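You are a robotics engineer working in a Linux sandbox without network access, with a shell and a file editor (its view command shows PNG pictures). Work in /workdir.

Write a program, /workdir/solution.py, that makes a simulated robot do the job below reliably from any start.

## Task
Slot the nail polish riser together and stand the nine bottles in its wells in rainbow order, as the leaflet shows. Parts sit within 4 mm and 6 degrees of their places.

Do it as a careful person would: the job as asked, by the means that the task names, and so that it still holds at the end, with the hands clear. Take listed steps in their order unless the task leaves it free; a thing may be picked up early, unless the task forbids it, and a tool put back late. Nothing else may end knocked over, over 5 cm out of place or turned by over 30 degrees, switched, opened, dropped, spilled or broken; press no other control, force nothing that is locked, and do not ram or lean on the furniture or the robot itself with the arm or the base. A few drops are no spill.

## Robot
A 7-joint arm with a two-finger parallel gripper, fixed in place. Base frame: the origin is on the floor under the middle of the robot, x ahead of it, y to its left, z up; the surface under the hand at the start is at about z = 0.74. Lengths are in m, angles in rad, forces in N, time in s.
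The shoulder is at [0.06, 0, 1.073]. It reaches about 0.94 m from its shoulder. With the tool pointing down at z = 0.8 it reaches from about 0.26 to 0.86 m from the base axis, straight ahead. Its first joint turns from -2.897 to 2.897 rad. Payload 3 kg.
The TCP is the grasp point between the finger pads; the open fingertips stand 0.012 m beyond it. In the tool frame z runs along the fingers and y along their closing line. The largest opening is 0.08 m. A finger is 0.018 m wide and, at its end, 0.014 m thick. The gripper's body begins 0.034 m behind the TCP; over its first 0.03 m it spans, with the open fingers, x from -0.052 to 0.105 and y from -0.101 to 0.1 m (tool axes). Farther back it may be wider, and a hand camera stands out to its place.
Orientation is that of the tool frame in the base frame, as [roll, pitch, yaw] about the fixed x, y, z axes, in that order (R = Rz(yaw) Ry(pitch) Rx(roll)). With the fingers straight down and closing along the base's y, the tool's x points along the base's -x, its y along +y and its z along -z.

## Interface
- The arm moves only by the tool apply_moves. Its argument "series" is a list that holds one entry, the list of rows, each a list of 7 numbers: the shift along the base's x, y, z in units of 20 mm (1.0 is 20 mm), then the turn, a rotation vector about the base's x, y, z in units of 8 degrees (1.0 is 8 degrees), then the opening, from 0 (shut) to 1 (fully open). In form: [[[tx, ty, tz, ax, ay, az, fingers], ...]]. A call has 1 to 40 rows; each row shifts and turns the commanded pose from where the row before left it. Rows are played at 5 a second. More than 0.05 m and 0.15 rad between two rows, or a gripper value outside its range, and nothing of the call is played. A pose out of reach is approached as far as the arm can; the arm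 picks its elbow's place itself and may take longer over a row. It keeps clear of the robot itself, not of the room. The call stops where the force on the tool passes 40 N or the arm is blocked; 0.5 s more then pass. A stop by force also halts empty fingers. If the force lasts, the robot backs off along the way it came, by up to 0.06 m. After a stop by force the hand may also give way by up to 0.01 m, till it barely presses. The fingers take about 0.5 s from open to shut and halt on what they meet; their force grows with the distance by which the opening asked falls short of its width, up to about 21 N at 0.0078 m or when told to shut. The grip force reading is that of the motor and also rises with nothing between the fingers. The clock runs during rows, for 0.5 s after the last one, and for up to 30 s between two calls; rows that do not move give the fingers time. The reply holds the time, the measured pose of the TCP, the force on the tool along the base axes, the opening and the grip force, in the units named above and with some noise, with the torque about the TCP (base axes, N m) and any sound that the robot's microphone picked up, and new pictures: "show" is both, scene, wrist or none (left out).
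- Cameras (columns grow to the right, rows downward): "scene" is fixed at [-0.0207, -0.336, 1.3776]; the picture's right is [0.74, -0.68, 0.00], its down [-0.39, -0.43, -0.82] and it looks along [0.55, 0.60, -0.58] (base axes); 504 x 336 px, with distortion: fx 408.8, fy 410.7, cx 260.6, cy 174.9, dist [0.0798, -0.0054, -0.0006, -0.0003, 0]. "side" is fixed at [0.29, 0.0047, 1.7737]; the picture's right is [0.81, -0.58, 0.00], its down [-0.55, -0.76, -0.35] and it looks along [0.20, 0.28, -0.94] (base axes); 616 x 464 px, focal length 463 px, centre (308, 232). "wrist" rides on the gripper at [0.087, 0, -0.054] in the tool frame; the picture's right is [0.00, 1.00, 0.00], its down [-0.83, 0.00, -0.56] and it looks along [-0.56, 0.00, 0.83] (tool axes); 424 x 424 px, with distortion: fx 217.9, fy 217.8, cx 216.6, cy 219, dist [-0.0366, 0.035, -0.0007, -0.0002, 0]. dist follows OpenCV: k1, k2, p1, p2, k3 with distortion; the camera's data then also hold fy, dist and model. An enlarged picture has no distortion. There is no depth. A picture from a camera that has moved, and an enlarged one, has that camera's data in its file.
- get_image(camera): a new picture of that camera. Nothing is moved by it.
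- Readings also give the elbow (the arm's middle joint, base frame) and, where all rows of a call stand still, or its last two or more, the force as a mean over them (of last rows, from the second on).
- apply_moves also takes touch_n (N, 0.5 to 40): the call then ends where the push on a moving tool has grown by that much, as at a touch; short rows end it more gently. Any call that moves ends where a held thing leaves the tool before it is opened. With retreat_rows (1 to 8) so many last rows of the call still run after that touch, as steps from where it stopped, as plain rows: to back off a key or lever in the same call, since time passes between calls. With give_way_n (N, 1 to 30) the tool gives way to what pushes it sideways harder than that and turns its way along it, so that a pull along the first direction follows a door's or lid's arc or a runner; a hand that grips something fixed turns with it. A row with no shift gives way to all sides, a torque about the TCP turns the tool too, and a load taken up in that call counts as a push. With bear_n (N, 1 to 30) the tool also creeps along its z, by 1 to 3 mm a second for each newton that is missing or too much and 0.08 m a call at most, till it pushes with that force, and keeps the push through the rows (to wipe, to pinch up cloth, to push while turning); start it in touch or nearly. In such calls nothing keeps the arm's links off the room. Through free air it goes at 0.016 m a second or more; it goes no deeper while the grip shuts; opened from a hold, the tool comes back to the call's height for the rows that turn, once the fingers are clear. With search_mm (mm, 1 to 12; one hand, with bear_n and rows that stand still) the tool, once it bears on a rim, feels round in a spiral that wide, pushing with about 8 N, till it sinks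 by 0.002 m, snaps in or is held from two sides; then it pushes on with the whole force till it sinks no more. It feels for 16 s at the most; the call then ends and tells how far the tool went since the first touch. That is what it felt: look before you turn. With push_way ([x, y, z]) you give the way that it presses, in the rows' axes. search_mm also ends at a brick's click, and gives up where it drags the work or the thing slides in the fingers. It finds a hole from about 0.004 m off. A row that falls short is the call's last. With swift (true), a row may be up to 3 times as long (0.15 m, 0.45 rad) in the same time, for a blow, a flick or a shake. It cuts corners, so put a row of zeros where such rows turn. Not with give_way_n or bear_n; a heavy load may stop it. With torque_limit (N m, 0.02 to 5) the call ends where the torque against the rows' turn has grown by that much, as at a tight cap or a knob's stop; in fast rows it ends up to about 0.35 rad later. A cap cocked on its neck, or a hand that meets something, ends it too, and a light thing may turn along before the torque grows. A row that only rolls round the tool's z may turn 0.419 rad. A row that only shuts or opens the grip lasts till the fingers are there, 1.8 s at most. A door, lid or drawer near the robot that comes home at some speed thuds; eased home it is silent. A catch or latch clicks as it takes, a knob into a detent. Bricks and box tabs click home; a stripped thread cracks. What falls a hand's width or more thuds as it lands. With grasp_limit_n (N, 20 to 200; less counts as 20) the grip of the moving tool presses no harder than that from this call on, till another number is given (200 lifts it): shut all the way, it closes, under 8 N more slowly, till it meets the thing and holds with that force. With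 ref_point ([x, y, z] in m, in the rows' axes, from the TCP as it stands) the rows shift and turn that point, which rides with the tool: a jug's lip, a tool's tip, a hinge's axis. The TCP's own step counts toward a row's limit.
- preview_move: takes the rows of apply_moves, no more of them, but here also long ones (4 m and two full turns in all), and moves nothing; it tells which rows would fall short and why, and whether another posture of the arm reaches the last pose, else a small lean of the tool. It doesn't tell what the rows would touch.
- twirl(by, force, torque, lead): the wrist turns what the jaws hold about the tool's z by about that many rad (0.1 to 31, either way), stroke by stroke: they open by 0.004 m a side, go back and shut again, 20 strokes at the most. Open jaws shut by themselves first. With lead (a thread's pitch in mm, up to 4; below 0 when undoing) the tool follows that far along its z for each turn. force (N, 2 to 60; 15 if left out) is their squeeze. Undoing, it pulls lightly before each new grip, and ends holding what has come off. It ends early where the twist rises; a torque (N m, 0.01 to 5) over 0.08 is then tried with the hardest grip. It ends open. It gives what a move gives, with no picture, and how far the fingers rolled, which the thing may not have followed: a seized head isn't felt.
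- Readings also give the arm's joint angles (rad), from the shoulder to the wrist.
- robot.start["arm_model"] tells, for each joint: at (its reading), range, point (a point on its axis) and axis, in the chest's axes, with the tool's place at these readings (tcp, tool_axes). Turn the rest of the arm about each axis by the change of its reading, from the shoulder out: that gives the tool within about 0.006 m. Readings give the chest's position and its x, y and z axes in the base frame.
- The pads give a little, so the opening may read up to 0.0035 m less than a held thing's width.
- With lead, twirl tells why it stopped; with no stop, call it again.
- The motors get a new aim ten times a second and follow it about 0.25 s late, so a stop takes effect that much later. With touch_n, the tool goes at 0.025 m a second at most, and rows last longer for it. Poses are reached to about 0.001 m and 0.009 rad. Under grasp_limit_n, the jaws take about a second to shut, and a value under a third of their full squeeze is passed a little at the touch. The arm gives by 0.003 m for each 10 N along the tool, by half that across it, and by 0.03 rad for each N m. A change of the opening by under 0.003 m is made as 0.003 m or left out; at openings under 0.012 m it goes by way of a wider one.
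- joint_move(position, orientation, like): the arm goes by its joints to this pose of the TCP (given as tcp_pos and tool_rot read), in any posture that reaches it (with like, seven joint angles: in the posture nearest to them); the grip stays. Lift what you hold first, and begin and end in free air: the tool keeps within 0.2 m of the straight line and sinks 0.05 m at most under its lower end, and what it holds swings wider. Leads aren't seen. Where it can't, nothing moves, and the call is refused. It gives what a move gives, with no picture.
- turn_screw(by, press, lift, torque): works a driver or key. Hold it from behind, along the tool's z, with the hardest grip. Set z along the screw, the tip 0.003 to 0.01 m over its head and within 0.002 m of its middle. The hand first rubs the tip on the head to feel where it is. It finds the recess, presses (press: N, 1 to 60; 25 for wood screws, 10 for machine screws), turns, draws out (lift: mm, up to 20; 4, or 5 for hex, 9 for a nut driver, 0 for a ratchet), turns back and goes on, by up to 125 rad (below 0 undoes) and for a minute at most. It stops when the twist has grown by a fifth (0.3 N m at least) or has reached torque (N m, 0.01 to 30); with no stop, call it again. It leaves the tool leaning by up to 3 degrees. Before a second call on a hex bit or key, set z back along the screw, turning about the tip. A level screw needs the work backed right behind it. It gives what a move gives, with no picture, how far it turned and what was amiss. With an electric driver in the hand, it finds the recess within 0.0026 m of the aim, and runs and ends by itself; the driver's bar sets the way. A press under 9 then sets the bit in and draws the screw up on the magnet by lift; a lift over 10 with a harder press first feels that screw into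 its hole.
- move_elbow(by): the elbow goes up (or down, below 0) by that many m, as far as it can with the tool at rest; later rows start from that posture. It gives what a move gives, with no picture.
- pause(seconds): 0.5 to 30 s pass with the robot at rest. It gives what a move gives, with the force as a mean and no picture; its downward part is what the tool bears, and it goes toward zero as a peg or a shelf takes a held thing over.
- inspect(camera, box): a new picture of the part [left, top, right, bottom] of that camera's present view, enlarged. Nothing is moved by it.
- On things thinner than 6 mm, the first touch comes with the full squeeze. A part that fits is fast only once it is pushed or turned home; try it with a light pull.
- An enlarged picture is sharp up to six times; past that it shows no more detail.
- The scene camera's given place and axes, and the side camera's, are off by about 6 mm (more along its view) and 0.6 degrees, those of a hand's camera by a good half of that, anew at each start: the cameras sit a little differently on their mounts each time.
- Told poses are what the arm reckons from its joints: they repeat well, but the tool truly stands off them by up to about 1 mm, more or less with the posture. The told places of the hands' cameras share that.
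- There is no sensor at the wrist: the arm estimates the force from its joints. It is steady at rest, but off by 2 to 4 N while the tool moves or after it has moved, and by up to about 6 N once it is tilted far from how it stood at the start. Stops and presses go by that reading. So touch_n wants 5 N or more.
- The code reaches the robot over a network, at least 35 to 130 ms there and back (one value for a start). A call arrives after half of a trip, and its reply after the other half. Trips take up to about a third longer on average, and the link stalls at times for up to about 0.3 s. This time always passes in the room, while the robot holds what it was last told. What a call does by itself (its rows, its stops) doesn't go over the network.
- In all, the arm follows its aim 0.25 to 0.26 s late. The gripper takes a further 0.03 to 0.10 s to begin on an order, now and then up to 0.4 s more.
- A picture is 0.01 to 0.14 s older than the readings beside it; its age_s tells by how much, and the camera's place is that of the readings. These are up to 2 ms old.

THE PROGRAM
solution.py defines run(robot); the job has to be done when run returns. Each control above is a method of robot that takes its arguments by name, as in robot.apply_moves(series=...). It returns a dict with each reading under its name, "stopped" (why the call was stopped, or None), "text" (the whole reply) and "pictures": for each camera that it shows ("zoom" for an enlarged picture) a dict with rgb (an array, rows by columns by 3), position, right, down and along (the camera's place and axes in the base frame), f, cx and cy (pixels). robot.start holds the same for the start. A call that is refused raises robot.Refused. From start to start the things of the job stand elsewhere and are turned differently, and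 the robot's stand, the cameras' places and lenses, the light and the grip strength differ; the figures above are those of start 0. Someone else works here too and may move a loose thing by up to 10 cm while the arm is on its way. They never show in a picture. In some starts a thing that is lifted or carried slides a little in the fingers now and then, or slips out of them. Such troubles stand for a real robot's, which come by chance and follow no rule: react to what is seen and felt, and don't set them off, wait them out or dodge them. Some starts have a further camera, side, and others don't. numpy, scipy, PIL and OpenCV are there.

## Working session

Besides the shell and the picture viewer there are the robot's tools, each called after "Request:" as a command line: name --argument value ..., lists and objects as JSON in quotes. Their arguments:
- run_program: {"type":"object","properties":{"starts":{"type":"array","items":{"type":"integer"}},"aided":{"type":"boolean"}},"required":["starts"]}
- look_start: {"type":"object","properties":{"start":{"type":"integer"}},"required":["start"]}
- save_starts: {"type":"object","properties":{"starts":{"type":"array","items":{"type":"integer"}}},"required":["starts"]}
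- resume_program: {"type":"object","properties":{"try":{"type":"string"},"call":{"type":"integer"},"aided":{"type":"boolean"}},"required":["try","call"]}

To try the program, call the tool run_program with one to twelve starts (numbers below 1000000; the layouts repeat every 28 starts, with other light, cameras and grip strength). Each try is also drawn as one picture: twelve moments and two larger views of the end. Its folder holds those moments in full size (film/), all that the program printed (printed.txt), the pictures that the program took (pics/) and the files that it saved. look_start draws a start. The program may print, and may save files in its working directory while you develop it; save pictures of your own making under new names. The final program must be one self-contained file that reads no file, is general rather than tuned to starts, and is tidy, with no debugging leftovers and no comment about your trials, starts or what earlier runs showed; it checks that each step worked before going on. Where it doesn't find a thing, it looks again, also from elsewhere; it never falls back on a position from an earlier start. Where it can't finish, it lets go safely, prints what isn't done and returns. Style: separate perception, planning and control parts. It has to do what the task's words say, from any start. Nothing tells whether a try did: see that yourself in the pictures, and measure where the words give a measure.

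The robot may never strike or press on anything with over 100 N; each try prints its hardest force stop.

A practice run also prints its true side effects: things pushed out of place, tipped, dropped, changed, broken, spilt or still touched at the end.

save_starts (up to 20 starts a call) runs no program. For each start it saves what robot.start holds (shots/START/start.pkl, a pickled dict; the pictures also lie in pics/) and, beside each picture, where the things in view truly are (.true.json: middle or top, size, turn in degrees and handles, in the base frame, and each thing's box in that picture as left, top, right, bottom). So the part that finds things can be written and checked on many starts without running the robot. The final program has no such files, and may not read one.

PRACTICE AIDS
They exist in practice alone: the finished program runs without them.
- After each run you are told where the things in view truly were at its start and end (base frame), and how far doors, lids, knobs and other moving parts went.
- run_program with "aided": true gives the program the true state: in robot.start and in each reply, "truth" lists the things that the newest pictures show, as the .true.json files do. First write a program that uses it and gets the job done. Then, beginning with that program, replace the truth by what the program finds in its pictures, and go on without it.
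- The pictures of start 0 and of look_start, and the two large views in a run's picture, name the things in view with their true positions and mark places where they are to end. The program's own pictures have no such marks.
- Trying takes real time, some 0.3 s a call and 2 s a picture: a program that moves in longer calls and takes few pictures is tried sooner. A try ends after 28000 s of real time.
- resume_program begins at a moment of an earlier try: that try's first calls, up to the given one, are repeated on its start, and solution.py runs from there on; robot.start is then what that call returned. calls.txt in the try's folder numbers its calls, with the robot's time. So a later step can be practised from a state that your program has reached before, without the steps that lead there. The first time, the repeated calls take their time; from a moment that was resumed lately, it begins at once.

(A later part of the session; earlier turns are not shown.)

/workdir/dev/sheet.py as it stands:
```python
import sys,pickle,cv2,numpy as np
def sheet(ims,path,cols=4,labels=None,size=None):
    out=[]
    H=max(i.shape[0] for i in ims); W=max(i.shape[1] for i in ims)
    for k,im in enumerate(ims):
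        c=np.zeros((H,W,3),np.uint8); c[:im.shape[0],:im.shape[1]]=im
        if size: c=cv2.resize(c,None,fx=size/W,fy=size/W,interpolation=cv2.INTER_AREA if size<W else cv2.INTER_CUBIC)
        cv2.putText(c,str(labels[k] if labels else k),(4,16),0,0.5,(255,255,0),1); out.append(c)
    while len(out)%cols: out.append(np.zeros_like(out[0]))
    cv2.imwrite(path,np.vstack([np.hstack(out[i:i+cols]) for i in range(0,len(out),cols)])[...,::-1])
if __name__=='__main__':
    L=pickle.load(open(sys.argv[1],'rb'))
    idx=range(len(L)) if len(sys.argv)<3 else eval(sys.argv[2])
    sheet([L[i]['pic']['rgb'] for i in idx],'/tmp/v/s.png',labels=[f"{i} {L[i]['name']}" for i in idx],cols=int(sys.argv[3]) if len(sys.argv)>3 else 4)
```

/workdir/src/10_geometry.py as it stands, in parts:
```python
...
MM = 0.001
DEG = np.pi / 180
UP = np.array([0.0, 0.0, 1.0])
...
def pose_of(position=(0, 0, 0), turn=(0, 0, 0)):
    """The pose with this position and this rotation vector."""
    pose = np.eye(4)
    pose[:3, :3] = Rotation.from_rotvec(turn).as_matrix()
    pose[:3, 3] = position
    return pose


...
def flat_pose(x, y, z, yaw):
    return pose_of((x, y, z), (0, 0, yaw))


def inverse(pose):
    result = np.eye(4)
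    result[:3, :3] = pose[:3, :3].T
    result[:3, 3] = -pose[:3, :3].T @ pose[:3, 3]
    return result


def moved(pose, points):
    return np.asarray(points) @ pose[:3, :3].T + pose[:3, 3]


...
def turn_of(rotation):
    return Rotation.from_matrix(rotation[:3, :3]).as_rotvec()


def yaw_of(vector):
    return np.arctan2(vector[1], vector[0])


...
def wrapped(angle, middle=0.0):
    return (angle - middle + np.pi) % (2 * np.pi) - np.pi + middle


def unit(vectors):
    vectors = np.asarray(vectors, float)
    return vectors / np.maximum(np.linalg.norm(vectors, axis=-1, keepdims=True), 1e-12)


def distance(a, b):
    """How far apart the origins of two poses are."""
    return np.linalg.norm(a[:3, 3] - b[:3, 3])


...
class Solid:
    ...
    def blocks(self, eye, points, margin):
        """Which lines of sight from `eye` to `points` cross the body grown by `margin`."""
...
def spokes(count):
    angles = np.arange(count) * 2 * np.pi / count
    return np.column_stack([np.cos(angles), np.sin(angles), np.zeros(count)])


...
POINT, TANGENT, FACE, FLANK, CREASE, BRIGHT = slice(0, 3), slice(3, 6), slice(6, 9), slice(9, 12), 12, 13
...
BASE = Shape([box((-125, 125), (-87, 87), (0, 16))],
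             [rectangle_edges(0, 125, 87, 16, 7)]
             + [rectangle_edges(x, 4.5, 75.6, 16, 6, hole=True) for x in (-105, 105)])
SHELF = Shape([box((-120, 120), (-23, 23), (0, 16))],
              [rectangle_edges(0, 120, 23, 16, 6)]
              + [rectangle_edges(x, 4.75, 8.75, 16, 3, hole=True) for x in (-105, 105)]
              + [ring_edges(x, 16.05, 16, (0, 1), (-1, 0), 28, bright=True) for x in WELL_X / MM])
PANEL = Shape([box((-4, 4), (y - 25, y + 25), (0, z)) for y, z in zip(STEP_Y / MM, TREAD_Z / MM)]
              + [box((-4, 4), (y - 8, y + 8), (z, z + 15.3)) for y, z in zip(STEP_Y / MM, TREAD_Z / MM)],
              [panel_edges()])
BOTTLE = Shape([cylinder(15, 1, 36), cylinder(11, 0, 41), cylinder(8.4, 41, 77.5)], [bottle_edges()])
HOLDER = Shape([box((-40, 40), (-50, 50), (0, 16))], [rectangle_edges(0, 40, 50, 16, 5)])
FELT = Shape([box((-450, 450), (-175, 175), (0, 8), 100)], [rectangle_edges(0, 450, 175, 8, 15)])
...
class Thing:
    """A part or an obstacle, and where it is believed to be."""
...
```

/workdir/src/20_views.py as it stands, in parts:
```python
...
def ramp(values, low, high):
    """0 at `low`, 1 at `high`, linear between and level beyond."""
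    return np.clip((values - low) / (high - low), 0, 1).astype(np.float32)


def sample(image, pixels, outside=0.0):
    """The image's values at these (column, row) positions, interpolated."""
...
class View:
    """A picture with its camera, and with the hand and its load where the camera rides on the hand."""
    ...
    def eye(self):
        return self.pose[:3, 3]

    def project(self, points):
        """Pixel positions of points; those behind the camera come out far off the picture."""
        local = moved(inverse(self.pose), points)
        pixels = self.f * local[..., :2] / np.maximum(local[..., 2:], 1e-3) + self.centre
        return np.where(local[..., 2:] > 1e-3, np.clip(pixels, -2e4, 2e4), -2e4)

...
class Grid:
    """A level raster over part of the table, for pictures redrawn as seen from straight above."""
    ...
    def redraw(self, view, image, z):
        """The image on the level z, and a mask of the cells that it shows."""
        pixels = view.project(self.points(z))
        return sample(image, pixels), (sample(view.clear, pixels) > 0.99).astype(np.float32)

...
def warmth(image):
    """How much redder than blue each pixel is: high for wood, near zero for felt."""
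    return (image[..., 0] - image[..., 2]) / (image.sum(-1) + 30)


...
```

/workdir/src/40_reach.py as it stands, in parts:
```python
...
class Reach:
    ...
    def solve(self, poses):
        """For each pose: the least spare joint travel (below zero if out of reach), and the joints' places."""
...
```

```bash
cd /workdir && cat > src/25_fit.py <<'E'


DIRECTIONS = 8


def edge_distances(view):
    """For each of several directions, every pixel's distance from an edge of the picture that faces that way."""
    if "edges" not in view.cache:
        smooth = cv2.GaussianBlur(view.image, (0, 0), 0.8)
        gain = 160 / (cv2.GaussianBlur(smooth.mean(-1), (0, 0), 3) + 40)
        slopes = np.stack([cv2.Sobel(smooth, cv2.CV_32F, *order) * gain[..., None] for order in ((1, 0), (0, 1))])
        channel = (slopes ** 2).sum(0).argmax(-1)
        dx, dy = np.take_along_axis(slopes, channel[None, ..., None], -1)[..., 0]
        edges = cv2.Canny(dx.astype(np.int16), dy.astype(np.int16), 20, 36, L2gradient=True) > 0
        facing = np.arctan2(dy, dx)
        layers = []
        for direction in np.arange(DIRECTIONS) * np.pi / DIRECTIONS:
            chosen = edges & (np.cos(2 * (facing - direction)) > np.cos(2 * np.pi / DIRECTIONS))
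            layers.append(cv2.distanceTransform((~chosen).astype(np.uint8), cv2.DIST_L2, 3))
        view.cache["edges"] = np.minimum(np.stack(layers), 255).astype(np.uint8)
    return view.cache["edges"]


def in_sight(view, points, things, margin):
    """Which points no thing hides from the view."""
    seen = np.ones(len(points), bool)
    for thing in things if len(points) else ():
        rays, offset = unit(points - view.eye), thing.middle - view.eye
        if np.linalg.norm(np.cross(rays, offset), axis=1).min() < thing.shape.radius + 2 * MM:
            back = inverse(thing.pose)
            for solid in thing.shape.solids:
                seen &= ~solid.blocks(moved(back, view.eye), moved(back, points), margin)
    return seen


class Outline:
    """The samples of a thing's edges that a view should show, with their places and normals in the picture."""

    def __init__(self, view, thing, others, held=False):
        edges, rotation = thing.shape.edges, thing.pose[:3, :3]
        points = moved(thing.pose, edges[:, POINT])
        toward = (view.eye - points) @ rotation
        face, flank = ((edges[:, side] * toward).sum(1) > 0 for side in (FACE, FLANK))
        keep = (face != flank) | (face & flank & (edges[:, CREASE] > 0))
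        self.possible = max(keep.sum(), 1)
        pixels = view.project(points)
        keep &= (sample(view.free if held else view.clear, pixels) > 0.99)
        keep &= ((pixels > 4) & (pixels < view.size - 5)).all(1)
        keep[keep] = in_sight(view, points[keep], [thing], -0.7 * MM) & in_sight(view, points[keep], others, 1 * MM)
        edges, points, self.pixels = edges[keep], points[keep], pixels[keep]
        self.view, self.local, self.bright = view, edges[:, POINT], edges[:, BRIGHT] > 0
        self.scale = view.f / np.linalg.norm(points - view.eye, axis=1)
        self.tangents = unit(view.project(points + 1e-4 * edges[:, TANGENT] @ rotation.T) - self.pixels)
        self.normals = self.tangents[:, ::-1] * (1, -1)
        onto_face = edges[:, FACE] * (edges[:, FACE] * edges[:, FLANK]).sum(1, keepdims=True) - edges[:, FLANK]
        side = ((view.project(points + 1e-4 * onto_face @ rotation.T) - self.pixels) * self.normals).sum(1)
        self.normals *= np.where(side < 0, -1, 1)[:, None]
        self.slack = 0.6 + 0.3 * MM * self.scale

    def __len__(self):
        return len(self.local)

    def nearness(self, poses, blur):
        """For each pose of the thing, how many of the samples then lie near a like edge of the picture."""
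        stride = max(1, len(self) // 120)
        local = self.local[::stride]
        pixels = np.round(self.view.project(local @ poses[:, :3, :3].transpose(0, 2, 1) + poses[:, None, :3, 3]))
        columns, rows = np.moveaxis(np.clip(pixels, 0, self.view.size - 1).astype(int), -1, 0)
        facing = np.round(yaw_of(self.normals[::stride].T) / np.pi * DIRECTIONS).astype(int) % DIRECTIONS
        gaps = edge_distances(self.view)[facing, rows, columns]
        return np.maximum(0, 1 - gaps / (1.5 + blur * self.scale[::stride])).sum(1) * stride

    def measure(self):
        """Finds the steps in the picture across each sample: how far off they lie and how distinct they are."""
        offsets = np.arange(-9, 10) * np.maximum(self.slack, 1)[:, None] * 0.7
        along = np.array([-1.4, 0, 1.4])[:, None, None, None] * self.tangents[:, None]
        profiles = sample(self.view.image, self.pixels[:, None] + offsets[..., None] * self.normals[:, None] + along)
        profiles = profiles.mean(0)
        slopes = gaussian_filter1d(profiles, 1.0, axis=1, order=1) / 0.7
        strength = np.sqrt((slopes ** 2).mean(-1)) * 160 / (profiles.mean((1, 2))[:, None] + 40)
        strength *= ~self.bright[:, None] | (slopes.sum(-1) > 0)
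        before, at, after = strength[:, :-2], strength[:, 1:-1], strength[:, 2:]
        peak = (at > before) & (at >= after)
        between = 0.5 * (after - before) / np.maximum(2 * at - before - after, 1e-6)
        self.steps = offsets[:, 1:-1] + peak * between * (offsets[:, 1:2] - offsets[:, :1])
        self.strength = peak * at
        return self

    def misses(self, pose, tolerance):
        """With the thing at `pose`: each sample's way to its best step (in units of its slack), and its weight."""
        shifts = self.shifts(pose)
        gaps = (self.steps - shifts[:, None]) / self.slack[:, None]
        weights = ramp(self.strength, 1.2, 4) * np.exp(-0.5 * (gaps / tolerance) ** 2)
        best = (weights * np.minimum(self.strength, 25) ** 0.5).argmax(1)[:, None]
        return np.take_along_axis(gaps, best, 1)[:, 0], np.take_along_axis(weights, best, 1)[:, 0]

    def shifts(self, pose):
        return ((self.view.project(moved(pose, self.local)) - self.pixels) * self.normals).sum(1)


@dataclass
class Fit:
    """A pose fitted to pictures. `match`: the share of its edges that they bear out; `shown`: the share in sight."""
    pose: np.ndarray
    match: float
    shown: float


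def outlines_of(thing, views, others, held=False):
    others = [other for other in others if other.name != thing.name]
    return [outline for view in views if len(outline := Outline(view, thing, others, held)) >= 8]


def settle(unknowns, outlines, pose_for, tolerances):
    """Least squares over the unknowns, each with a prior of 0 +- 1, that bring the outlines onto their steps."""
    def shifts(values):
        pose = pose_for(values)
        return np.concatenate([outline.shifts(pose) / outline.slack for outline in outlines])

    here = shifts(unknowns)
    rates = np.column_stack([(shifts(unknowns + 1e-3 * step) - here) / 1e-3 for step in np.eye(len(unknowns))])
    for tolerance in tolerances:
        pose = pose_for(unknowns)
        gaps, weights = np.hstack([outline.misses(pose, tolerance) for outline in outlines])
        weighted = rates.T * weights / 2
        unknowns = unknowns + np.linalg.solve(weighted @ rates + np.eye(len(unknowns)), weighted @ gaps - unknowns)
    return unknowns


def fit(thing, views, others, spread, frame=None, held=False):
    """Fits a thing to the views' edges. `spread`: its doubt along (mm) and about (degrees) the axes of `frame`."""
    frame = thing.pose @ pose_of(thing.shape.middle) if frame is None else frame
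    spread = np.asarray(spread, float) * np.repeat([MM, DEG], 3)
    relative = inverse(frame) @ thing.pose

    def pose_for(values):
        steps = np.atleast_2d(values) * spread
        poses = np.tile(np.eye(4), (len(steps), 1, 1))
        poses[:, :3, :3], poses[:, :3, 3] = Rotation.from_rotvec(steps[:, 3:]).as_matrix(), steps[:, :3]
        return (frame @ poses @ relative).reshape(np.shape(values)[:-1] + (4, 4))

    random = np.random.default_rng(0)
    sway = np.linalg.norm(spread[:3]) + thing.shape.radius * np.linalg.norm(spread[3:])
    best, swarm, width = np.zeros(6), np.zeros((1, 6)), 1.0
    while width * sway > 1 * MM:
        outlines = outlines_of(thing.at(pose_for(best)), views, others, held)
        if not outlines:
            return Fit(thing.pose, 0.0, 0.0)
        count = 1500 if width == 1 else 500
        swarm = np.vstack([swarm, swarm[random.integers(len(swarm), size=count)] + width * random.normal(size=(count, 6))])
        scores = sum(outline.nearness(pose_for(swarm), 0.3 * width * sway) for outline in outlines)
        scores = scores / sum(map(len, outlines)) - 0.003 * (swarm ** 2).sum(1)
        swarm = swarm[np.argsort(-scores)[:25]]
        best, width = swarm[0], width * 0.55
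    for tolerances in ((2.0, 1.5, 1.5, 1.0), (1.0, 0.8, 0.8)):
        outlines = [outline.measure() for outline in outlines_of(thing.at(pose_for(best)), views, others, held)]
        if not outlines:
            return Fit(thing.pose, 0.0, 0.0)
        best = settle(best, outlines, pose_for, tolerances)
    match = np.concatenate([outline.misses(pose_for(best), 1.0)[1] for outline in outlines]).mean()
    return Fit(pose_for(best), match, max(len(outline) / outline.possible for outline in outlines))


def calibrate(thing, views, others):
    """The camera's true place on the hand against its told one, from views of one thing taken from all sides."""
    seen = [fit(thing, [view], others, (6, 6, 4, 1.5, 1.5, 2)) for view in views]
    pairs = [(view, one) for view, one in zip(views, seen) if one.match > 0.55 and one.shown > 0.5]
    if len(pairs) < 4:
        return None
    outlines = [outlines_of(thing.at(one.pose), [view], others)[0].measure() for view, one in pairs]
    aims = [outline.misses(one.pose, 0.8) for outline, (_, one) in zip(outlines, pairs)]
    spread = np.array([4 * MM] * 3 + [0.4 * DEG] * 3 + [10 * MM] * 3 + [3 * DEG] * 3)

    def residuals(values):
        mount, change = (pose_of(*part) for part in (values * spread).reshape(2, 2, 3))
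        rows = [values]
        for outline, (gaps, weights) in zip(outlines, aims):
            view = outline.view
            pose = view.pose @ inverse(view.told @ mount) @ thing.pose @ change
            rows.append((outline.shifts(pose) / outline.slack - gaps) * np.sqrt(weights / 2))
        return np.concatenate(rows)

    result = least_squares(residuals, np.zeros(12), loss="soft_l1")
    if np.sqrt(np.mean(result.fun[12:] ** 2)) > 0.8:
        return None
    return pose_of(*(result.x[:6] * spread[:6]).reshape(2, 3))
E
cat > dev/lib.py <<'E'
import sys,glob,pickle,time,types,os
import numpy as np, cv2
np.set_printoptions(precision=2,suppress=True,linewidth=170)
sys.path.insert(0,'/workdir/dev')
from sheet import sheet
_src=''.join(open(f).read() for f in sorted(glob.glob('/workdir/src/*.py')))
open('/tmp/built.py','w').write(_src)
sys.path.insert(0,'/tmp')
import built
from built import *
LOGS={int(p.split('start')[1].split('/')[0]):p for p in sorted(glob.glob('/workdir/runs/0[01][80]_start*/log.pkl'))}
SH={'riser base':BASE,'stepped side panel':PANEL,'riser shelf':SHELF,'polish bottle':BOTTLE,'panel holder':HOLDER,'beige felt board':FELT}
def load(s):
    D=pickle.load(open(LOGS[s],'rb'))
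    D['mount']=np.eye(4)
    D['views']=[View(l['pic'],D['mount'],l['tool'],l['width']) for l in D['log']]
    D['things']=truth_things(D['truth'])
    return D
def truth_things(truth):
    out=[]
    for i,t in enumerate(truth):
        sh=SH.get(t['name'])
        if sh is None: continue
        P=flat_pose(*t['centre'],t['yaw']*DEG)@pose_of((0,0,-t['size'][2]/2))
        th=Thing(t['name'].split()[-1]+str(i),sh,P); th.t=t; out.append(th)
    return out
def draw(view,things,others=(),k=2,held=None,img=None):
    im=cv2.resize(view.rgb,None,fx=k,fy=k,interpolation=cv2.INTER_CUBIC) if img is None else img
    for t in things:
        for o in outlines_of(t,[view],others,held is not None and t.name==held):
            w=o.measure().misses(t.pose,1.0)[1]
            for p,ww in zip(o.pixels,w):
                cv2.circle(im,tuple(np.round(((p+.5)*k-.5)*4).astype(int)),4,(0,255,0) if ww>.5 else (255,0,255),-1,cv2.LINE_AA,2)
    return im
def rel(a,b):
    d=inverse(a)@b; return np.r_[d[:3,3]/MM,turn_of(d)/DEG]
E
cat > /tmp/t1.py <<'E'
import sys; sys.path.insert(0,'/workdir/dev')
from lib import *
M={}
for s in LOGS:
    D=load(s); V=D['views']; base=[t for t in D['things'] if t.shape is BASE][0]
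    t0=time.time(); m=calibrate(base,V[3:8],[]); dt=time.time()-t0
    if m is None: print(s,'fail'); continue
    D['mount'][:]=m; M[s]=m
    f=fit(base,V[3:8],[],(3,3,3,2,2,2))
    singles=[fit(base.at(f.pose),[v],[],(3,3,0,0,0,2)) for v in V[:8]]
    print(s,'%.1fs'%dt,rel(np.eye(4),m),'base',(f.pose[:3,3]-base.pose[:3,3])/MM,rel(base.pose,f.pose)[3:],'%.2f'%f.match,np.array([distance(x.pose,f.pose)/MM for x in singles]))
pickle.dump(M,open('/tmp/mounts.pkl','wb'))
E
python /tmp/t1.py
```

```text
0 0.9s [-1.1  -0.2   0.03 -0.21  0.4  -0.13] base [-0.42 -0.26 -1.33] [ 0.04 -0.12  0.24] 0.92 [2.29 0.83 1.4  0.14 0.23 0.12 0.23 0.18]
14 0.8s [-1.29  4.65  3.74  0.26  0.32 -0.04] base [-0.3   0.27 -1.7 ] [ 0.17 -0.    0.09] 0.97 [1.   0.56 1.44 0.23 0.09 0.17 0.19 0.09]
17 0.9s [-2.   -0.21  1.39  0.14 -0.44 -0.24] base [-0.49  0.18 -0.52] [-0.05 -0.07  0.33] 0.96 [0.89 1.1  1.6  0.14 0.17 0.07 0.18 0.18]
18 0.6s [-1.14 -0.85  2.54  0.17  0.33  0.2 ] base [-0.14 -0.55 -0.02] [0.07 0.02 0.07] 0.97 [1.09 0.62 0.31 0.02 0.04 0.02 0.04 0.04]
13 0.9s [-3.87 -2.19 -1.7  -0.19 -0.19  0.22] base [ 0.01  0.24 -1.68] [ 0.09 -0.14 -0.11] 0.98 [2.1  0.91 1.53 0.23 0.06 0.12 0.11 0.18]
21 0.8s [ 3.44  4.26  5.99 -0.08 -0.55  0.03] base [ 0.41 -0.11  0.13] [-0.14 -0.04 -0.74] 0.94 [2.86 2.11 3.24 0.29 0.13 0.21 0.28 0.16]
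22 0.9s [-3.88 -0.49 -3.34 -0.06  0.03 -0.28] base [ 0.04 -0.27 -0.74] [ 0.06 -0.08  0.72] 0.94 [4.16 0.6  3.18 0.05 0.19 0.16 0.19 0.13]
24 0.9s [ 1.5  -0.99 -0.17  0.13  0.04  0.5 ] base [-0.01  0.27  0.23] [-0.3  -3.18 -0.06] 0.95 [1.71 0.38 1.99 0.05 0.2  0.15 0.24 0.12]
27 0.9s [ 1.97  0.95  0.8  -0.23 -0.06 -0.04] base [-0.02 -0.53 -0.21] [-0.04  0.03 -0.41] 0.98 [0.68 0.5  0.58 0.16 0.15 0.07 0.09 0.01]
4 1.0s [ 0.58  1.91 -2.87 -0.06 -0.23  0.17] base [ 0.24  0.03 -1.88] [-0.13  0.   -0.16] 0.94 [1.74 0.94 0.84 0.17 0.15 0.07 0.14 0.19]
7 1.0s [ 2.28 -5.6  -1.28  0.4   0.02  0.16] base [-0.45  0.51 -0.71] [ 0.15  0.   -0.2 ] 0.98 [0.16 0.67 0.43 0.05 0.15 0.12 0.12 0.09]
70 1.0s [-0.92 -2.99  5.34  0.08  0.15 -0.58] base [-0.59 -0.69 -0.81] [ 0.16 -0.14  0.28] 0.97 [2.86 0.55 2.63 0.18 0.14 0.18 0.14 0.14]
```

```bash
cd /workdir && cat > /tmp/t2.py <<'E'
import sys; sys.path.insert(0,'/workdir/dev')
from lib import *
M=pickle.load(open('/tmp/mounts.pkl','rb'))
for s in LOGS:
    D=load(s); V=D['views']; base=[t for t in D['things'] if t.shape is BASE][0]
    D['mount'][:]=M[s]
    base.pose=fit(base,V[3:8],[],(3,3,3,2,2,2)).pose
    pairs=[(v,fit(base,[v],[],(3,3,2,.5,.5,1))) for v in V]
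    pairs=[(v,f) for v,f in pairs if f.match>.6 and f.shown>.4]
    O=[outlines_of(base.at(f.pose),[v],[])[0].measure() for v,f in pairs]
    A=[o.misses(f.pose,.8) for o,(v,f) in zip(O,pairs)]
    f0=[v.f for v,f in pairs]
    out=[]
    for fs in (0,0.01):
        spread=np.array([4*MM]*3+[.4*DEG]*3+[10*MM]*3+[3*DEG]*3)
        def res(x,split=False):
            mount,ch=(pose_of(*p) for p in (x[:12]*spread).reshape(2,2,3)); rows=[x]
            for o,(g,w),f in zip(O,A,f0):
                v=o.view; v.f=f*(1+fs*x[12]); pose=v.pose@inverse(v.told@mount)@base.pose@ch
                rows.append((o.shifts(pose)/o.slack-g)*np.sqrt(w/2)); v.f=f
            return rows if split else np.concatenate(rows)
        r=least_squares(res,np.zeros(13),loss='soft_l1')
        x=r.x; 
        print(s,'fs',fs,'cost %.0f'%r.cost,'f%% %.2f'%(x[12]*fs*100),'mount',x[:6]*spread[:6]/np.repeat([MM,DEG],3),'z %.1f'%((base.pose[2,3]+x[8]*0.01-0.748)/MM),np.array([np.sqrt(np.mean(q**2)) for q in res(x,True)[1:]]))
E
python /tmp/t2.py
```

```text
0 fs 0 cost 78 f% 0.00 mount [-1.04 -0.55 -0.18 -0.29  0.38  0.19] z -1.0 [0.28 0.33 0.28 0.25 0.29 0.24 0.27 0.26 0.33 0.28]
0 fs 0.01 cost 78 f% 0.15 mount [-1.06 -0.61 -0.66 -0.29  0.38  0.19] z -1.1 [0.28 0.33 0.28 0.24 0.29 0.25 0.27 0.26 0.33 0.27]
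14 fs 0 cost 39 f% 0.00 mount [-1.51  4.63  3.46  0.23  0.35  0.15] z -1.4 [0.2  0.23 0.22 0.24 0.12 0.2  0.16 0.15 0.21 0.15 0.13]
14 fs 0.01 cost 39 f% 0.01 mount [-1.52  4.63  3.42  0.23  0.35  0.15] z -1.4 [0.2  0.23 0.22 0.24 0.12 0.2  0.16 0.15 0.21 0.15 0.13]
17 fs 0 cost 57 f% 0.00 mount [-2.82 -0.78  1.17  0.03 -0.31 -0.26] z -0.3 [0.27 0.24 0.29 0.21 0.21 0.17 0.23 0.24 0.28 0.3 ]
17 fs 0.01 cost 57 f% -0.19 mount [-2.83 -0.69  1.76  0.04 -0.31 -0.26] z -0.2 [0.27 0.25 0.28 0.21 0.21 0.17 0.23 0.23 0.28 0.32]
18 fs 0 cost 38 f% 0.00 mount [-1.67 -1.32  2.57  0.1   0.42  0.22] z -0.2 [0.26 0.21 0.19 0.17 0.12 0.15 0.17 0.18 0.24 0.19]
18 fs 0.01 cost 37 f% -0.25 mount [-1.57 -1.21  3.35  0.11  0.4   0.22] z -0.0 [0.25 0.21 0.19 0.16 0.13 0.15 0.16 0.18 0.24 0.2 ]
13 fs 0 cost 39 f% 0.00 mount [-4.36 -1.22 -2.08 -0.07 -0.1  -0.09] z -1.3 [0.22 0.17 0.18 0.2  0.12 0.18 0.09 0.15 0.22 0.3  0.22 0.23 0.11]
13 fs 0.01 cost 38 f% 0.34 mount [-4.45 -1.51 -3.17 -0.11 -0.09 -0.09] z -1.4 [0.2  0.18 0.16 0.18 0.11 0.19 0.09 0.15 0.21 0.28 0.24 0.23 0.1 ]
21 fs 0 cost 71 f% 0.00 mount [ 1.87  4.3   5.91 -0.09 -0.28 -0.45] z 0.3 [0.29 0.25 0.26 0.25 0.24 0.25 0.26 0.21 0.33 0.2  0.27 0.25]
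21 fs 0.01 cost 68 f% 0.49 mount [ 1.8   3.95  4.47 -0.14 -0.27 -0.45] z 0.1 [0.29 0.25 0.25 0.25 0.24 0.26 0.26 0.21 0.31 0.2  0.24 0.25]
22 fs 0 cost 91 f% 0.00 mount [-2.64 -0.91 -3.68 -0.14 -0.18  0.43] z -0.5 [0.28 0.33 0.3  0.27 0.26 0.33 0.23 0.21 0.25 0.25 0.25 0.21 0.28 0.27]
22 fs 0.01 cost 88 f% -0.46 mount [-2.81 -0.65 -2.26 -0.11 -0.15  0.43] z -0.3 [0.24 0.33 0.3  0.25 0.28 0.32 0.23 0.22 0.24 0.24 0.27 0.21 0.28 0.27]
24 fs 0 cost 57 f% 0.00 mount [ 0.64 -0.89 -0.49  0.12  0.19  0.11] z -0.4 [0.24 0.25 0.26 0.16 0.23 0.18 0.22 0.2  0.3  0.24 0.19]
24 fs 0.01 cost 56 f% 0.12 mount [ 0.62 -0.9  -0.86  0.12  0.19  0.11] z -0.4 [0.24 0.25 0.26 0.16 0.23 0.18 0.22 0.2  0.29 0.24 0.2 ]
27 fs 0 cost 25 f% 0.00 mount [ 1.28  1.05  0.77 -0.22  0.06 -0.1 ] z -0.1 [0.15 0.16 0.18 0.16 0.14 0.09 0.11 0.11 0.19 0.15 0.21]
27 fs 0.01 cost 25 f% -0.04 mount [ 1.28  1.05  0.91 -0.22  0.05 -0.1 ] z -0.1 [0.15 0.16 0.18 0.16 0.14 0.09 0.1  0.11 0.19 0.15 0.21]
4 fs 0 cost 93 f% 0.00 mount [-0.4   1.27 -3.21 -0.2  -0.08  0.06] z -1.3 [0.33 0.23 0.23 0.28 0.25 0.26 0.27 0.23 0.26 0.29 0.25 0.21 0.41 0.39]
4 fs 0.01 cost 92 f% 0.31 mount [-0.41  1.12 -4.2  -0.22 -0.08  0.06] z -1.5 [0.32 0.23 0.24 0.27 0.25 0.25 0.27 0.23 0.26 0.29 0.25 0.21 0.39 0.41]
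7 fs 0 cost 40 f% 0.00 mount [ 2.21 -4.55 -1.64  0.55  0.04  0.11] z -0.3 [0.21 0.25 0.22 0.14 0.14 0.16 0.16 0.18 0.29]
7 fs 0.01 cost 37 f% 0.53 mount [ 2.19 -4.86 -3.28  0.5   0.05  0.11] z -0.6 [0.2  0.25 0.18 0.14 0.14 0.15 0.17 0.17 0.27]
70 fs 0 cost 39 f% 0.00 mount [ 0.02 -3.01  5.23  0.06 -0.01 -0.07] z -0.5 [0.17 0.19 0.22 0.22 0.13 0.26 0.13 0.13 0.27 0.08 0.12]
70 fs 0.01 cost 35 f% 0.62 mount [-0.15 -3.1   3.31  0.05  0.02 -0.07] z -0.8 [0.17 0.18 0.18 0.23 0.13 0.24 0.14 0.12 0.25 0.08 0.12]
```

```bash
cd /workdir && cat > /tmp/t3.py <<'E'
import sys; sys.path.insert(0,'/workdir/dev')
from lib import *
M={}
for s in LOGS:
    D=load(s); V=D['views']; base=[t for t in D['things'] if t.shape is BASE][0]
    D['mount'][:]=M[s]=calibrate(base,V[:8],[])
    felt=[t for t in D['things'] if t.shape is FELT][0]
    g=Grid(felt.pose,(-.43,.43),(-.16,.16),.005)
    cs=[]
    for v in V:
        im,sh=g.redraw(v,v.image,.748)
        px=im[(sh>0)&(np.abs(warmth(im)-np.median(warmth(im)[sh>0]))<1)]
        w=warmth(px); px=px[w<np.percentile(w,35)]
        cs.append(np.median(px,0))
    cs=np.array(cs); print(s,'felt',np.median(cs,0).round(),'lum',cs.mean(1).round().astype(int))
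pickle.dump(M,open('/tmp/mounts.pkl','wb'))
ims=[];lab=[]
for s in LOGS:
    D=load(s); ims+= [D['views'][2].rgb, D['views'][9].rgb]; lab+=[s,s]
sheet(ims,'/tmp/v/s.png',cols=6,labels=lab,size=320)
E
python /tmp/t3.py
```

```text
0 felt [104. 100.  90.] lum [ 99  91  90  95  88  98  83  92  98 106 105 103 109 111]
14 felt [115. 109. 104.] lum [ 98 103 130 105 111 108 103  98 113 107 115 125 116 123]
17 felt [126. 126. 124.] lum [112 126 126 131 120 120 123 118 115 125 132 127 130 124]
18 felt [125. 117. 109.] lum [120 111 107 117 109 132 106 108 118 120 121 129 115 133]
13 felt [99. 95. 88.] lum [ 86  99 107  95  88  93  91  90  94  96 114  99  80 108  88  95]
21 felt [107. 104.  99.] lum [103  97  88  96  91 104 106  96 108  94 114 110 101 118 114 107]
22 felt [116. 117. 111.] lum [126 116 110 108 111 128 106  98 130 115 132 135 114 139 106  96]
24 felt [139. 130. 120.] lum [137 127 119 132 112 128 115 107 135 141 145 141 142 149 109 102]
27 felt [95. 89. 83.] lum [ 92  89  82  87  81 112  89  83  98 103  95  90  79 107  79  75]
4 felt [100.  95.  87.] lum [ 84  92 101  89  93  99  91  91 103  96  98  98 108 102  89  84]
7 felt [106. 105. 104.] lum [ 95 102 119 100  98 119  97  99 110 108 115 108 121 121  92  93]
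70 felt [108. 120. 123.] lum [121 120  94 108 119 127 102 107 123 108 133 119 116 129 100 105]
```

View /tmp/v/s.png

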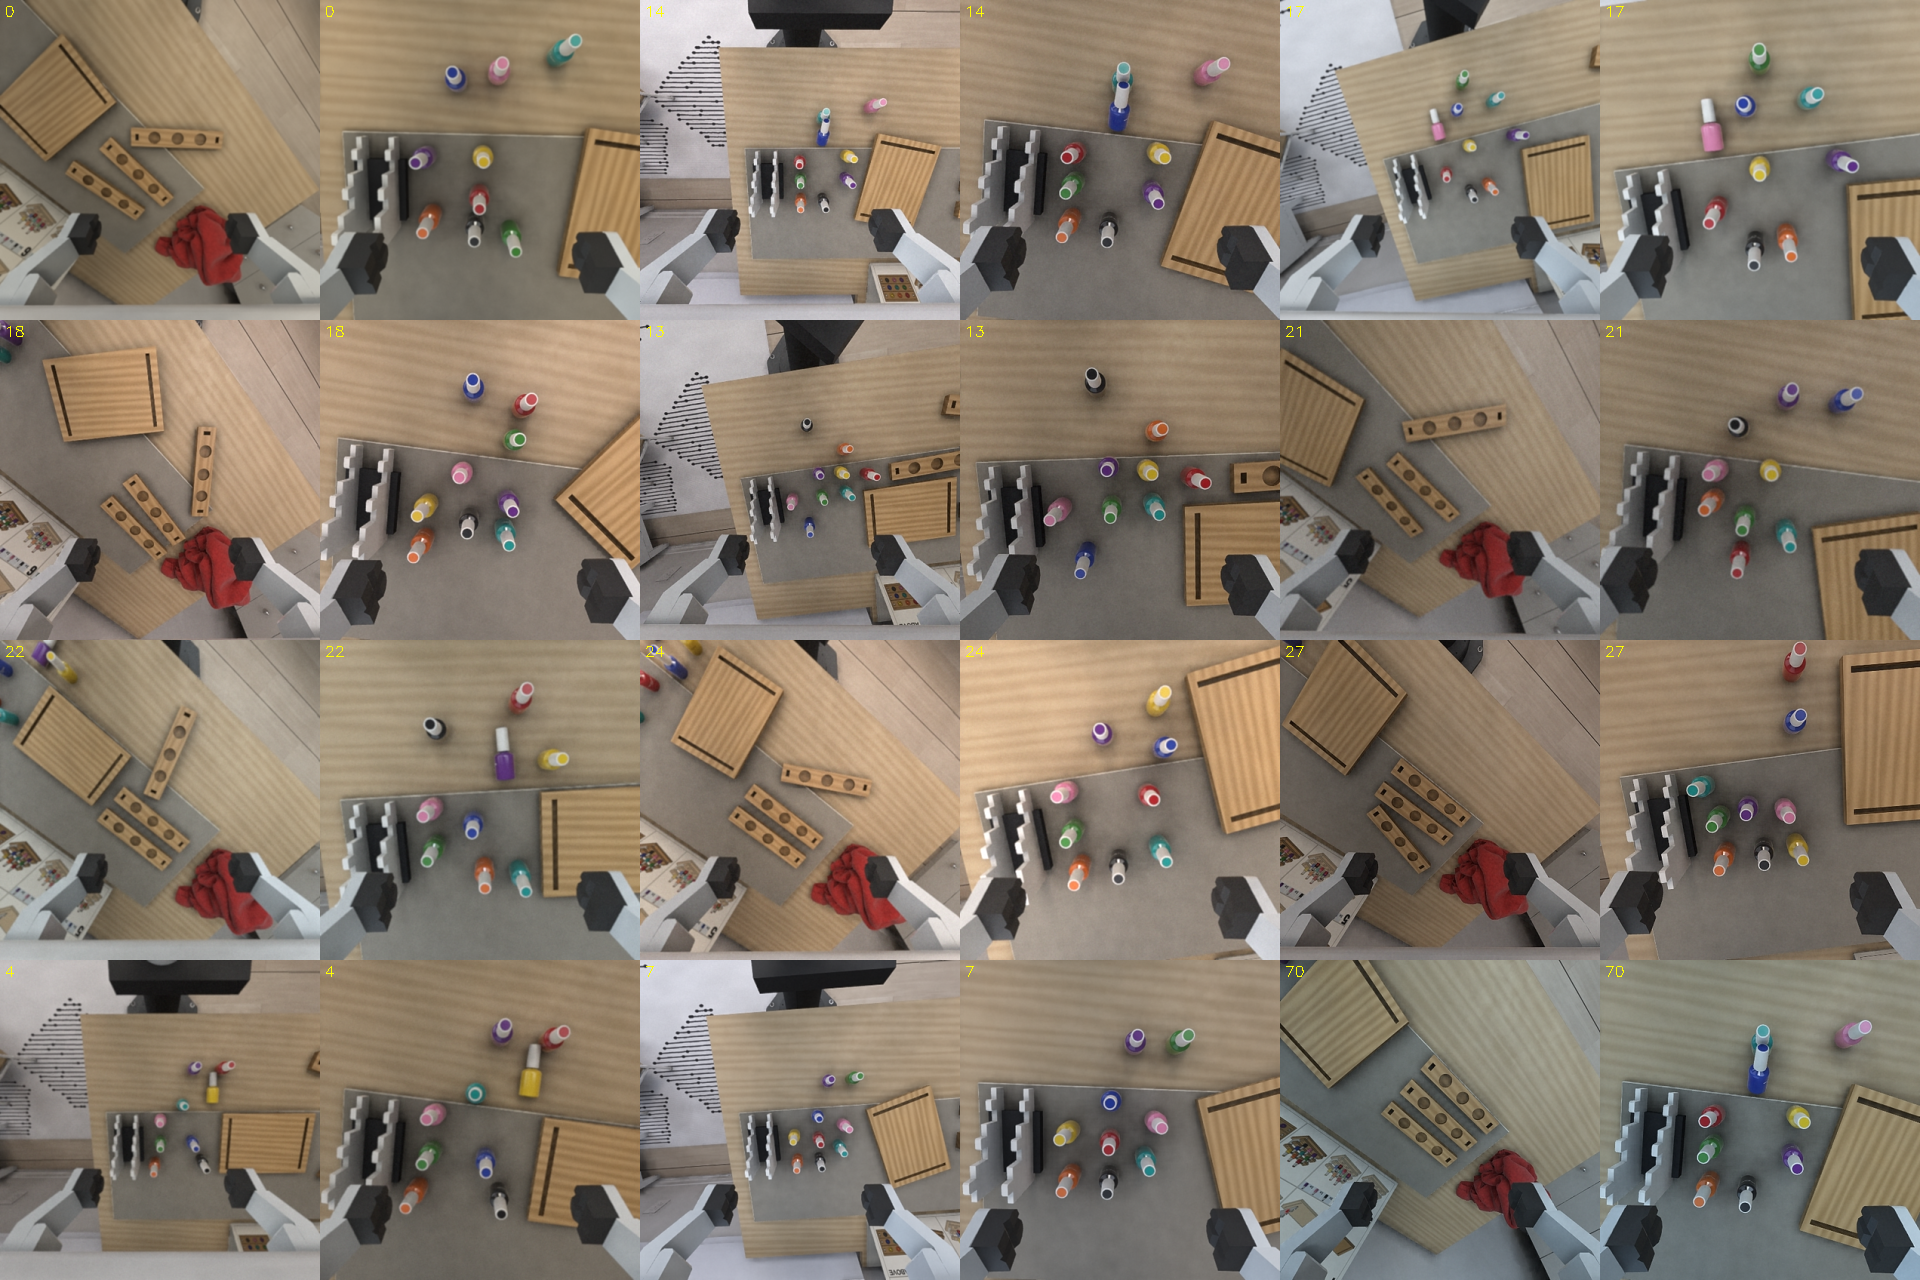

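```bash
cd /workdir && cat > /tmp/t4.py <<'E'
import sys; sys.path.insert(0,'/workdir/dev')
from lib import *
M=pickle.load(open('/tmp/mounts.pkl','rb'))
def hsv(px):
    return cv2.cvtColor(np.asarray(px,np.float32).reshape(1,-1,3),cv2.COLOR_RGB2HSV)[0]
rows=[];other={}
for s in LOGS:
    D=load(s); V=D['views']; D['mount'][:]=M[s]
    felt=[t for t in D['things'] if t.shape is FELT][0]
    g=Grid(felt.pose,(-.43,.43),(-.16,.16),.005)
    px=np.vstack([im[sh>0] for im,sh in (g.redraw(v,v.image,.748) for v in V[:3])]); w=warmth(px)
    grey=np.median(px[np.abs(w-np.percentile(w,30))<0.01],0)
    def get(pts,views,occl=True):
        o=[]
        for v in views:
            p=v.project(pts); ok=(sample(v.clear,p)>.99)&in_sight(v,pts,D['things'],-1*MM)
            o.append(sample(v.image,p)[ok]/grey)
        return np.vstack(o)
    for t in D['things']:
        if t.shape is BOTTLE and t.t['tilt']<3:
            pts=moved(t.pose,np.vstack([spokes(12)*r*MM+UP*z*MM for r,z in((14.5,12),(14.5,24),(14.5,32),(12,40))]))
            c=get(pts,V[:3]+V[8:12]); h=hsv(np.median(c,0))[0]; H=hsv(c); dh=wrapped((H[:,0]-h[0])*DEG)/DEG
            rows.append([s,*h,*np.percentile(dh,[15,85]),*np.percentile(H[:,1],[15,85]),*np.percentile(H[:,2],[15,85])])
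            other.setdefault('cap',[]).append(get(moved(t.pose,np.vstack([spokes(12)*8.7*MM+UP*z*MM for z in (55,65)])),V[8:12]))
        if t.shape is BASE: other.setdefault('base',[]).append(get(moved(t.pose,np.c_[np.random.uniform(-.08,.08,(200,2)),np.full(200,.016)]),V[:8]))
        if t.shape is BASE: other.setdefault('slot',[]).append(get(moved(t.pose,np.c_[np.full(50,.105),np.linspace(-.07,.07,50),np.full(50,.016)]),V[:8]))
        if t.shape is SHELF and t.t['tilt']<1: other.setdefault('well',[]).append(get(moved(t.pose,np.c_[np.random.uniform(-.01,.01,(30,2)),np.full(30,.016)]),V))
        if t.shape is PANEL: other.setdefault('panel',[]).append(get(moved(t.pose,np.c_[np.tile([-.004,.004],50),np.random.uniform(-.02,.07,100),np.random.uniform(.02,.05,100)]),V))
        if t.shape is HOLDER: other.setdefault('holder',[]).append(get(moved(t.pose,np.c_[np.random.uniform(-.015,.015,50),np.random.uniform(-.04,.04,50),np.full(50,.016)]),V))
    other.setdefault('felt',[]).append(get(moved(felt.pose,np.c_[np.random.uniform(-.4,.4,300),np.random.uniform(-.15,.15,300),np.full(300,.008)]),V))
    other.setdefault('table',[]).append(get(moved(felt.pose,np.c_[np.random.uniform(-.4,.4,300),np.random.uniform(-.36,-.2,300),np.full(300,.0)]),V))
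R=np.array(rows); R[:,1]=(R[:,1]+15)%360-15
lab=np.where(R[:,3]<0.5,99,np.digitize(R[:,1],[8,33,80,150,205,250,300]))
for l in np.unique(lab):
    r=R[lab==l]; print(l,len(r),'H',r[:,1].min().round(),r[:,1].max().round(),'S',r[:,2].min().round(2),r[:,2].max().round(2),'V',r[:,3].min().round(2),r[:,3].max().round(2),'spread',r[:,4:].mean(0))
for k,v in other.items():
    H=hsv(np.vstack(v)); print(k,[np.percentile(H[:,i],[3,25,50,75,97]).round(2) for i in range(3)])
E
python /tmp/t4.py
```

```text
0 12 H -5.0 6.0 S 0.4 0.5 V 0.89 1.09 spread [-6.79  3.77  0.3   0.62  0.82  1.21]
1 13 H 15.0 28.0 S 0.1 0.57 V 0.67 1.26 spread [-15.22   2.25   0.3    0.64   0.83   1.34]
2 13 H 39.0 55.0 S 0.1 0.54 V 0.63 1.36 spread [-8.3  13.59  0.32  0.6   0.91  1.42]
3 12 H 100.0 125.0 S 0.22 0.34 V 0.71 0.92 spread [-10.04  14.5    0.19   0.43   0.66   1.03]
4 10 H 176.0 186.0 S 0.3 0.43 V 0.83 1.07 spread [-7.09  5.5   0.23  0.57  0.75  1.19]
5 17 H 225.0 250.0 S 0.02 0.49 V 0.5 1.08 spread [-12.16  43.72   0.14   0.38   0.63   1.05]
6 11 H 266.0 285.0 S 0.24 0.4 V 0.81 0.98 spread [-8.8  16.91  0.2   0.49  0.74  1.11]
7 11 H 325.0 337.0 S 0.27 0.3 V 1.13 1.37 spread [-10.73   7.36   0.22   0.36   1.04   1.49]
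99 2 H 221.0 248.0 S 0.06 0.09 V 0.48 0.5 spread [-21.19  75.54   0.03   0.14   0.31   0.74]
base [array([31.8 , 33.21, 33.88, 34.48, 35.68]), array([0.29, 0.32, 0.34, 0.35, 0.39]), array([1.2 , 1.34, 1.43, 1.52, 1.69])]
slot [array([27.56, 30.66, 32.12, 33.49, 35.61]), array([0.27, 0.34, 0.42, 0.49, 0.61]), array([0.35, 0.44, 0.5 , 0.59, 0.74])]
panel [array([209.81, 216.36, 219.2 , 227.31, 287.71]), array([0.02, 0.05, 0.1 , 0.12, 0.14]), array([0.71, 0.89, 1.02, 1.17, 1.73])]
well [array([27.94, 30.52, 31.69, 32.65, 34.58]), array([0.28, 0.37, 0.41, 0.44, 0.54]), array([0.48, 0.7 , 0.81, 0.91, 1.08])]
cap [array([ 16.34, 213.7 , 222.69, 239.27, 337.43]), array([0.01, 0.04, 0.06, 0.09, 0.2 ]), array([1.09, 1.31, 1.46, 1.59, 1.83])]
holder [array([209.54, 217.45, 221.02, 225.42, 237.57]), array([0.09, 0.15, 0.17, 0.19, 0.24]), array([0.24, 0.29, 0.32, 0.36, 1.37])]
felt [array([ 12.69,  39.04, 205.11, 223.38, 339.53]), array([0.  , 0.01, 0.02, 0.04, 0.18]), array([0.61, 0.89, 1.01, 1.11, 1.27])]
table [array([30.56, 33.08, 34.22, 35.35, 38.03]), array([0.15, 0.18, 0.19, 0.21, 0.24]), array([1.  , 1.31, 1.41, 1.49, 1.64])]
```

```bash
cd /workdir && cat > /tmp/t5.py <<'E'
import sys; sys.path.insert(0,'/workdir/dev')
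from lib import *
ims=[]
for s in (1,18):
    st=pickle.load(open(f'shots/{s}/start.pkl','rb'))
    import json
    tr=json.load(open(f'shots/{s}/pics/000_scene.true.json'))['things']
    felt=[t for t in truth_things(tr) if t.shape is FELT][0].pose
    if felt[:2,1]@felt[:2,3]<0: felt=felt@flat_pose(0,0,0,np.pi)
    for cam in ('scene','side'):
        if cam not in st['pictures']: continue
        v=View(st['pictures'][cam]); k=900/v.size[0]; im=cv2.resize(v.rgb,None,fx=k,fy=k,interpolation=cv2.INTER_CUBIC)
        for lean,col in ((20,(255,0,0)),(35,(0,0,255))):
            P=np.array([[-.24,.19,0],[.17,.19,0],[.17,.19+.28*np.sin(lean*DEG),.28*np.cos(lean*DEG)],[-.24,.19+.28*np.sin(lean*DEG),.28*np.cos(lean*DEG)]])
            cv2.polylines(im,[np.round(v.project(moved(felt,P))*k).astype(np.int32)],True,col,1)
        T=np.array([[-.62,-.38,0],[.55,-.38,0],[.55,.3,0],[-.62,.3,0]])
        cv2.polylines(im,[np.round(v.project(moved(felt,T))*k).astype(np.int32)],True,(0,255,0),1)
        ims.append(im)
sheet(ims,'/tmp/v/s.png',cols=2)
E
python /tmp/t5.py
```

```text
Traceback (most recent call last):
  File "/tmp/t5.py", line 8, in <module>
    felt=[t for t in truth_things(tr) if t.shape is FELT][0].pose
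         ~~~~~~~~~~~~~~~~~~~~~~~~~~~~~~~~~~~~~~~~~~~~~~~~^^^
IndexError: list index out of range
```

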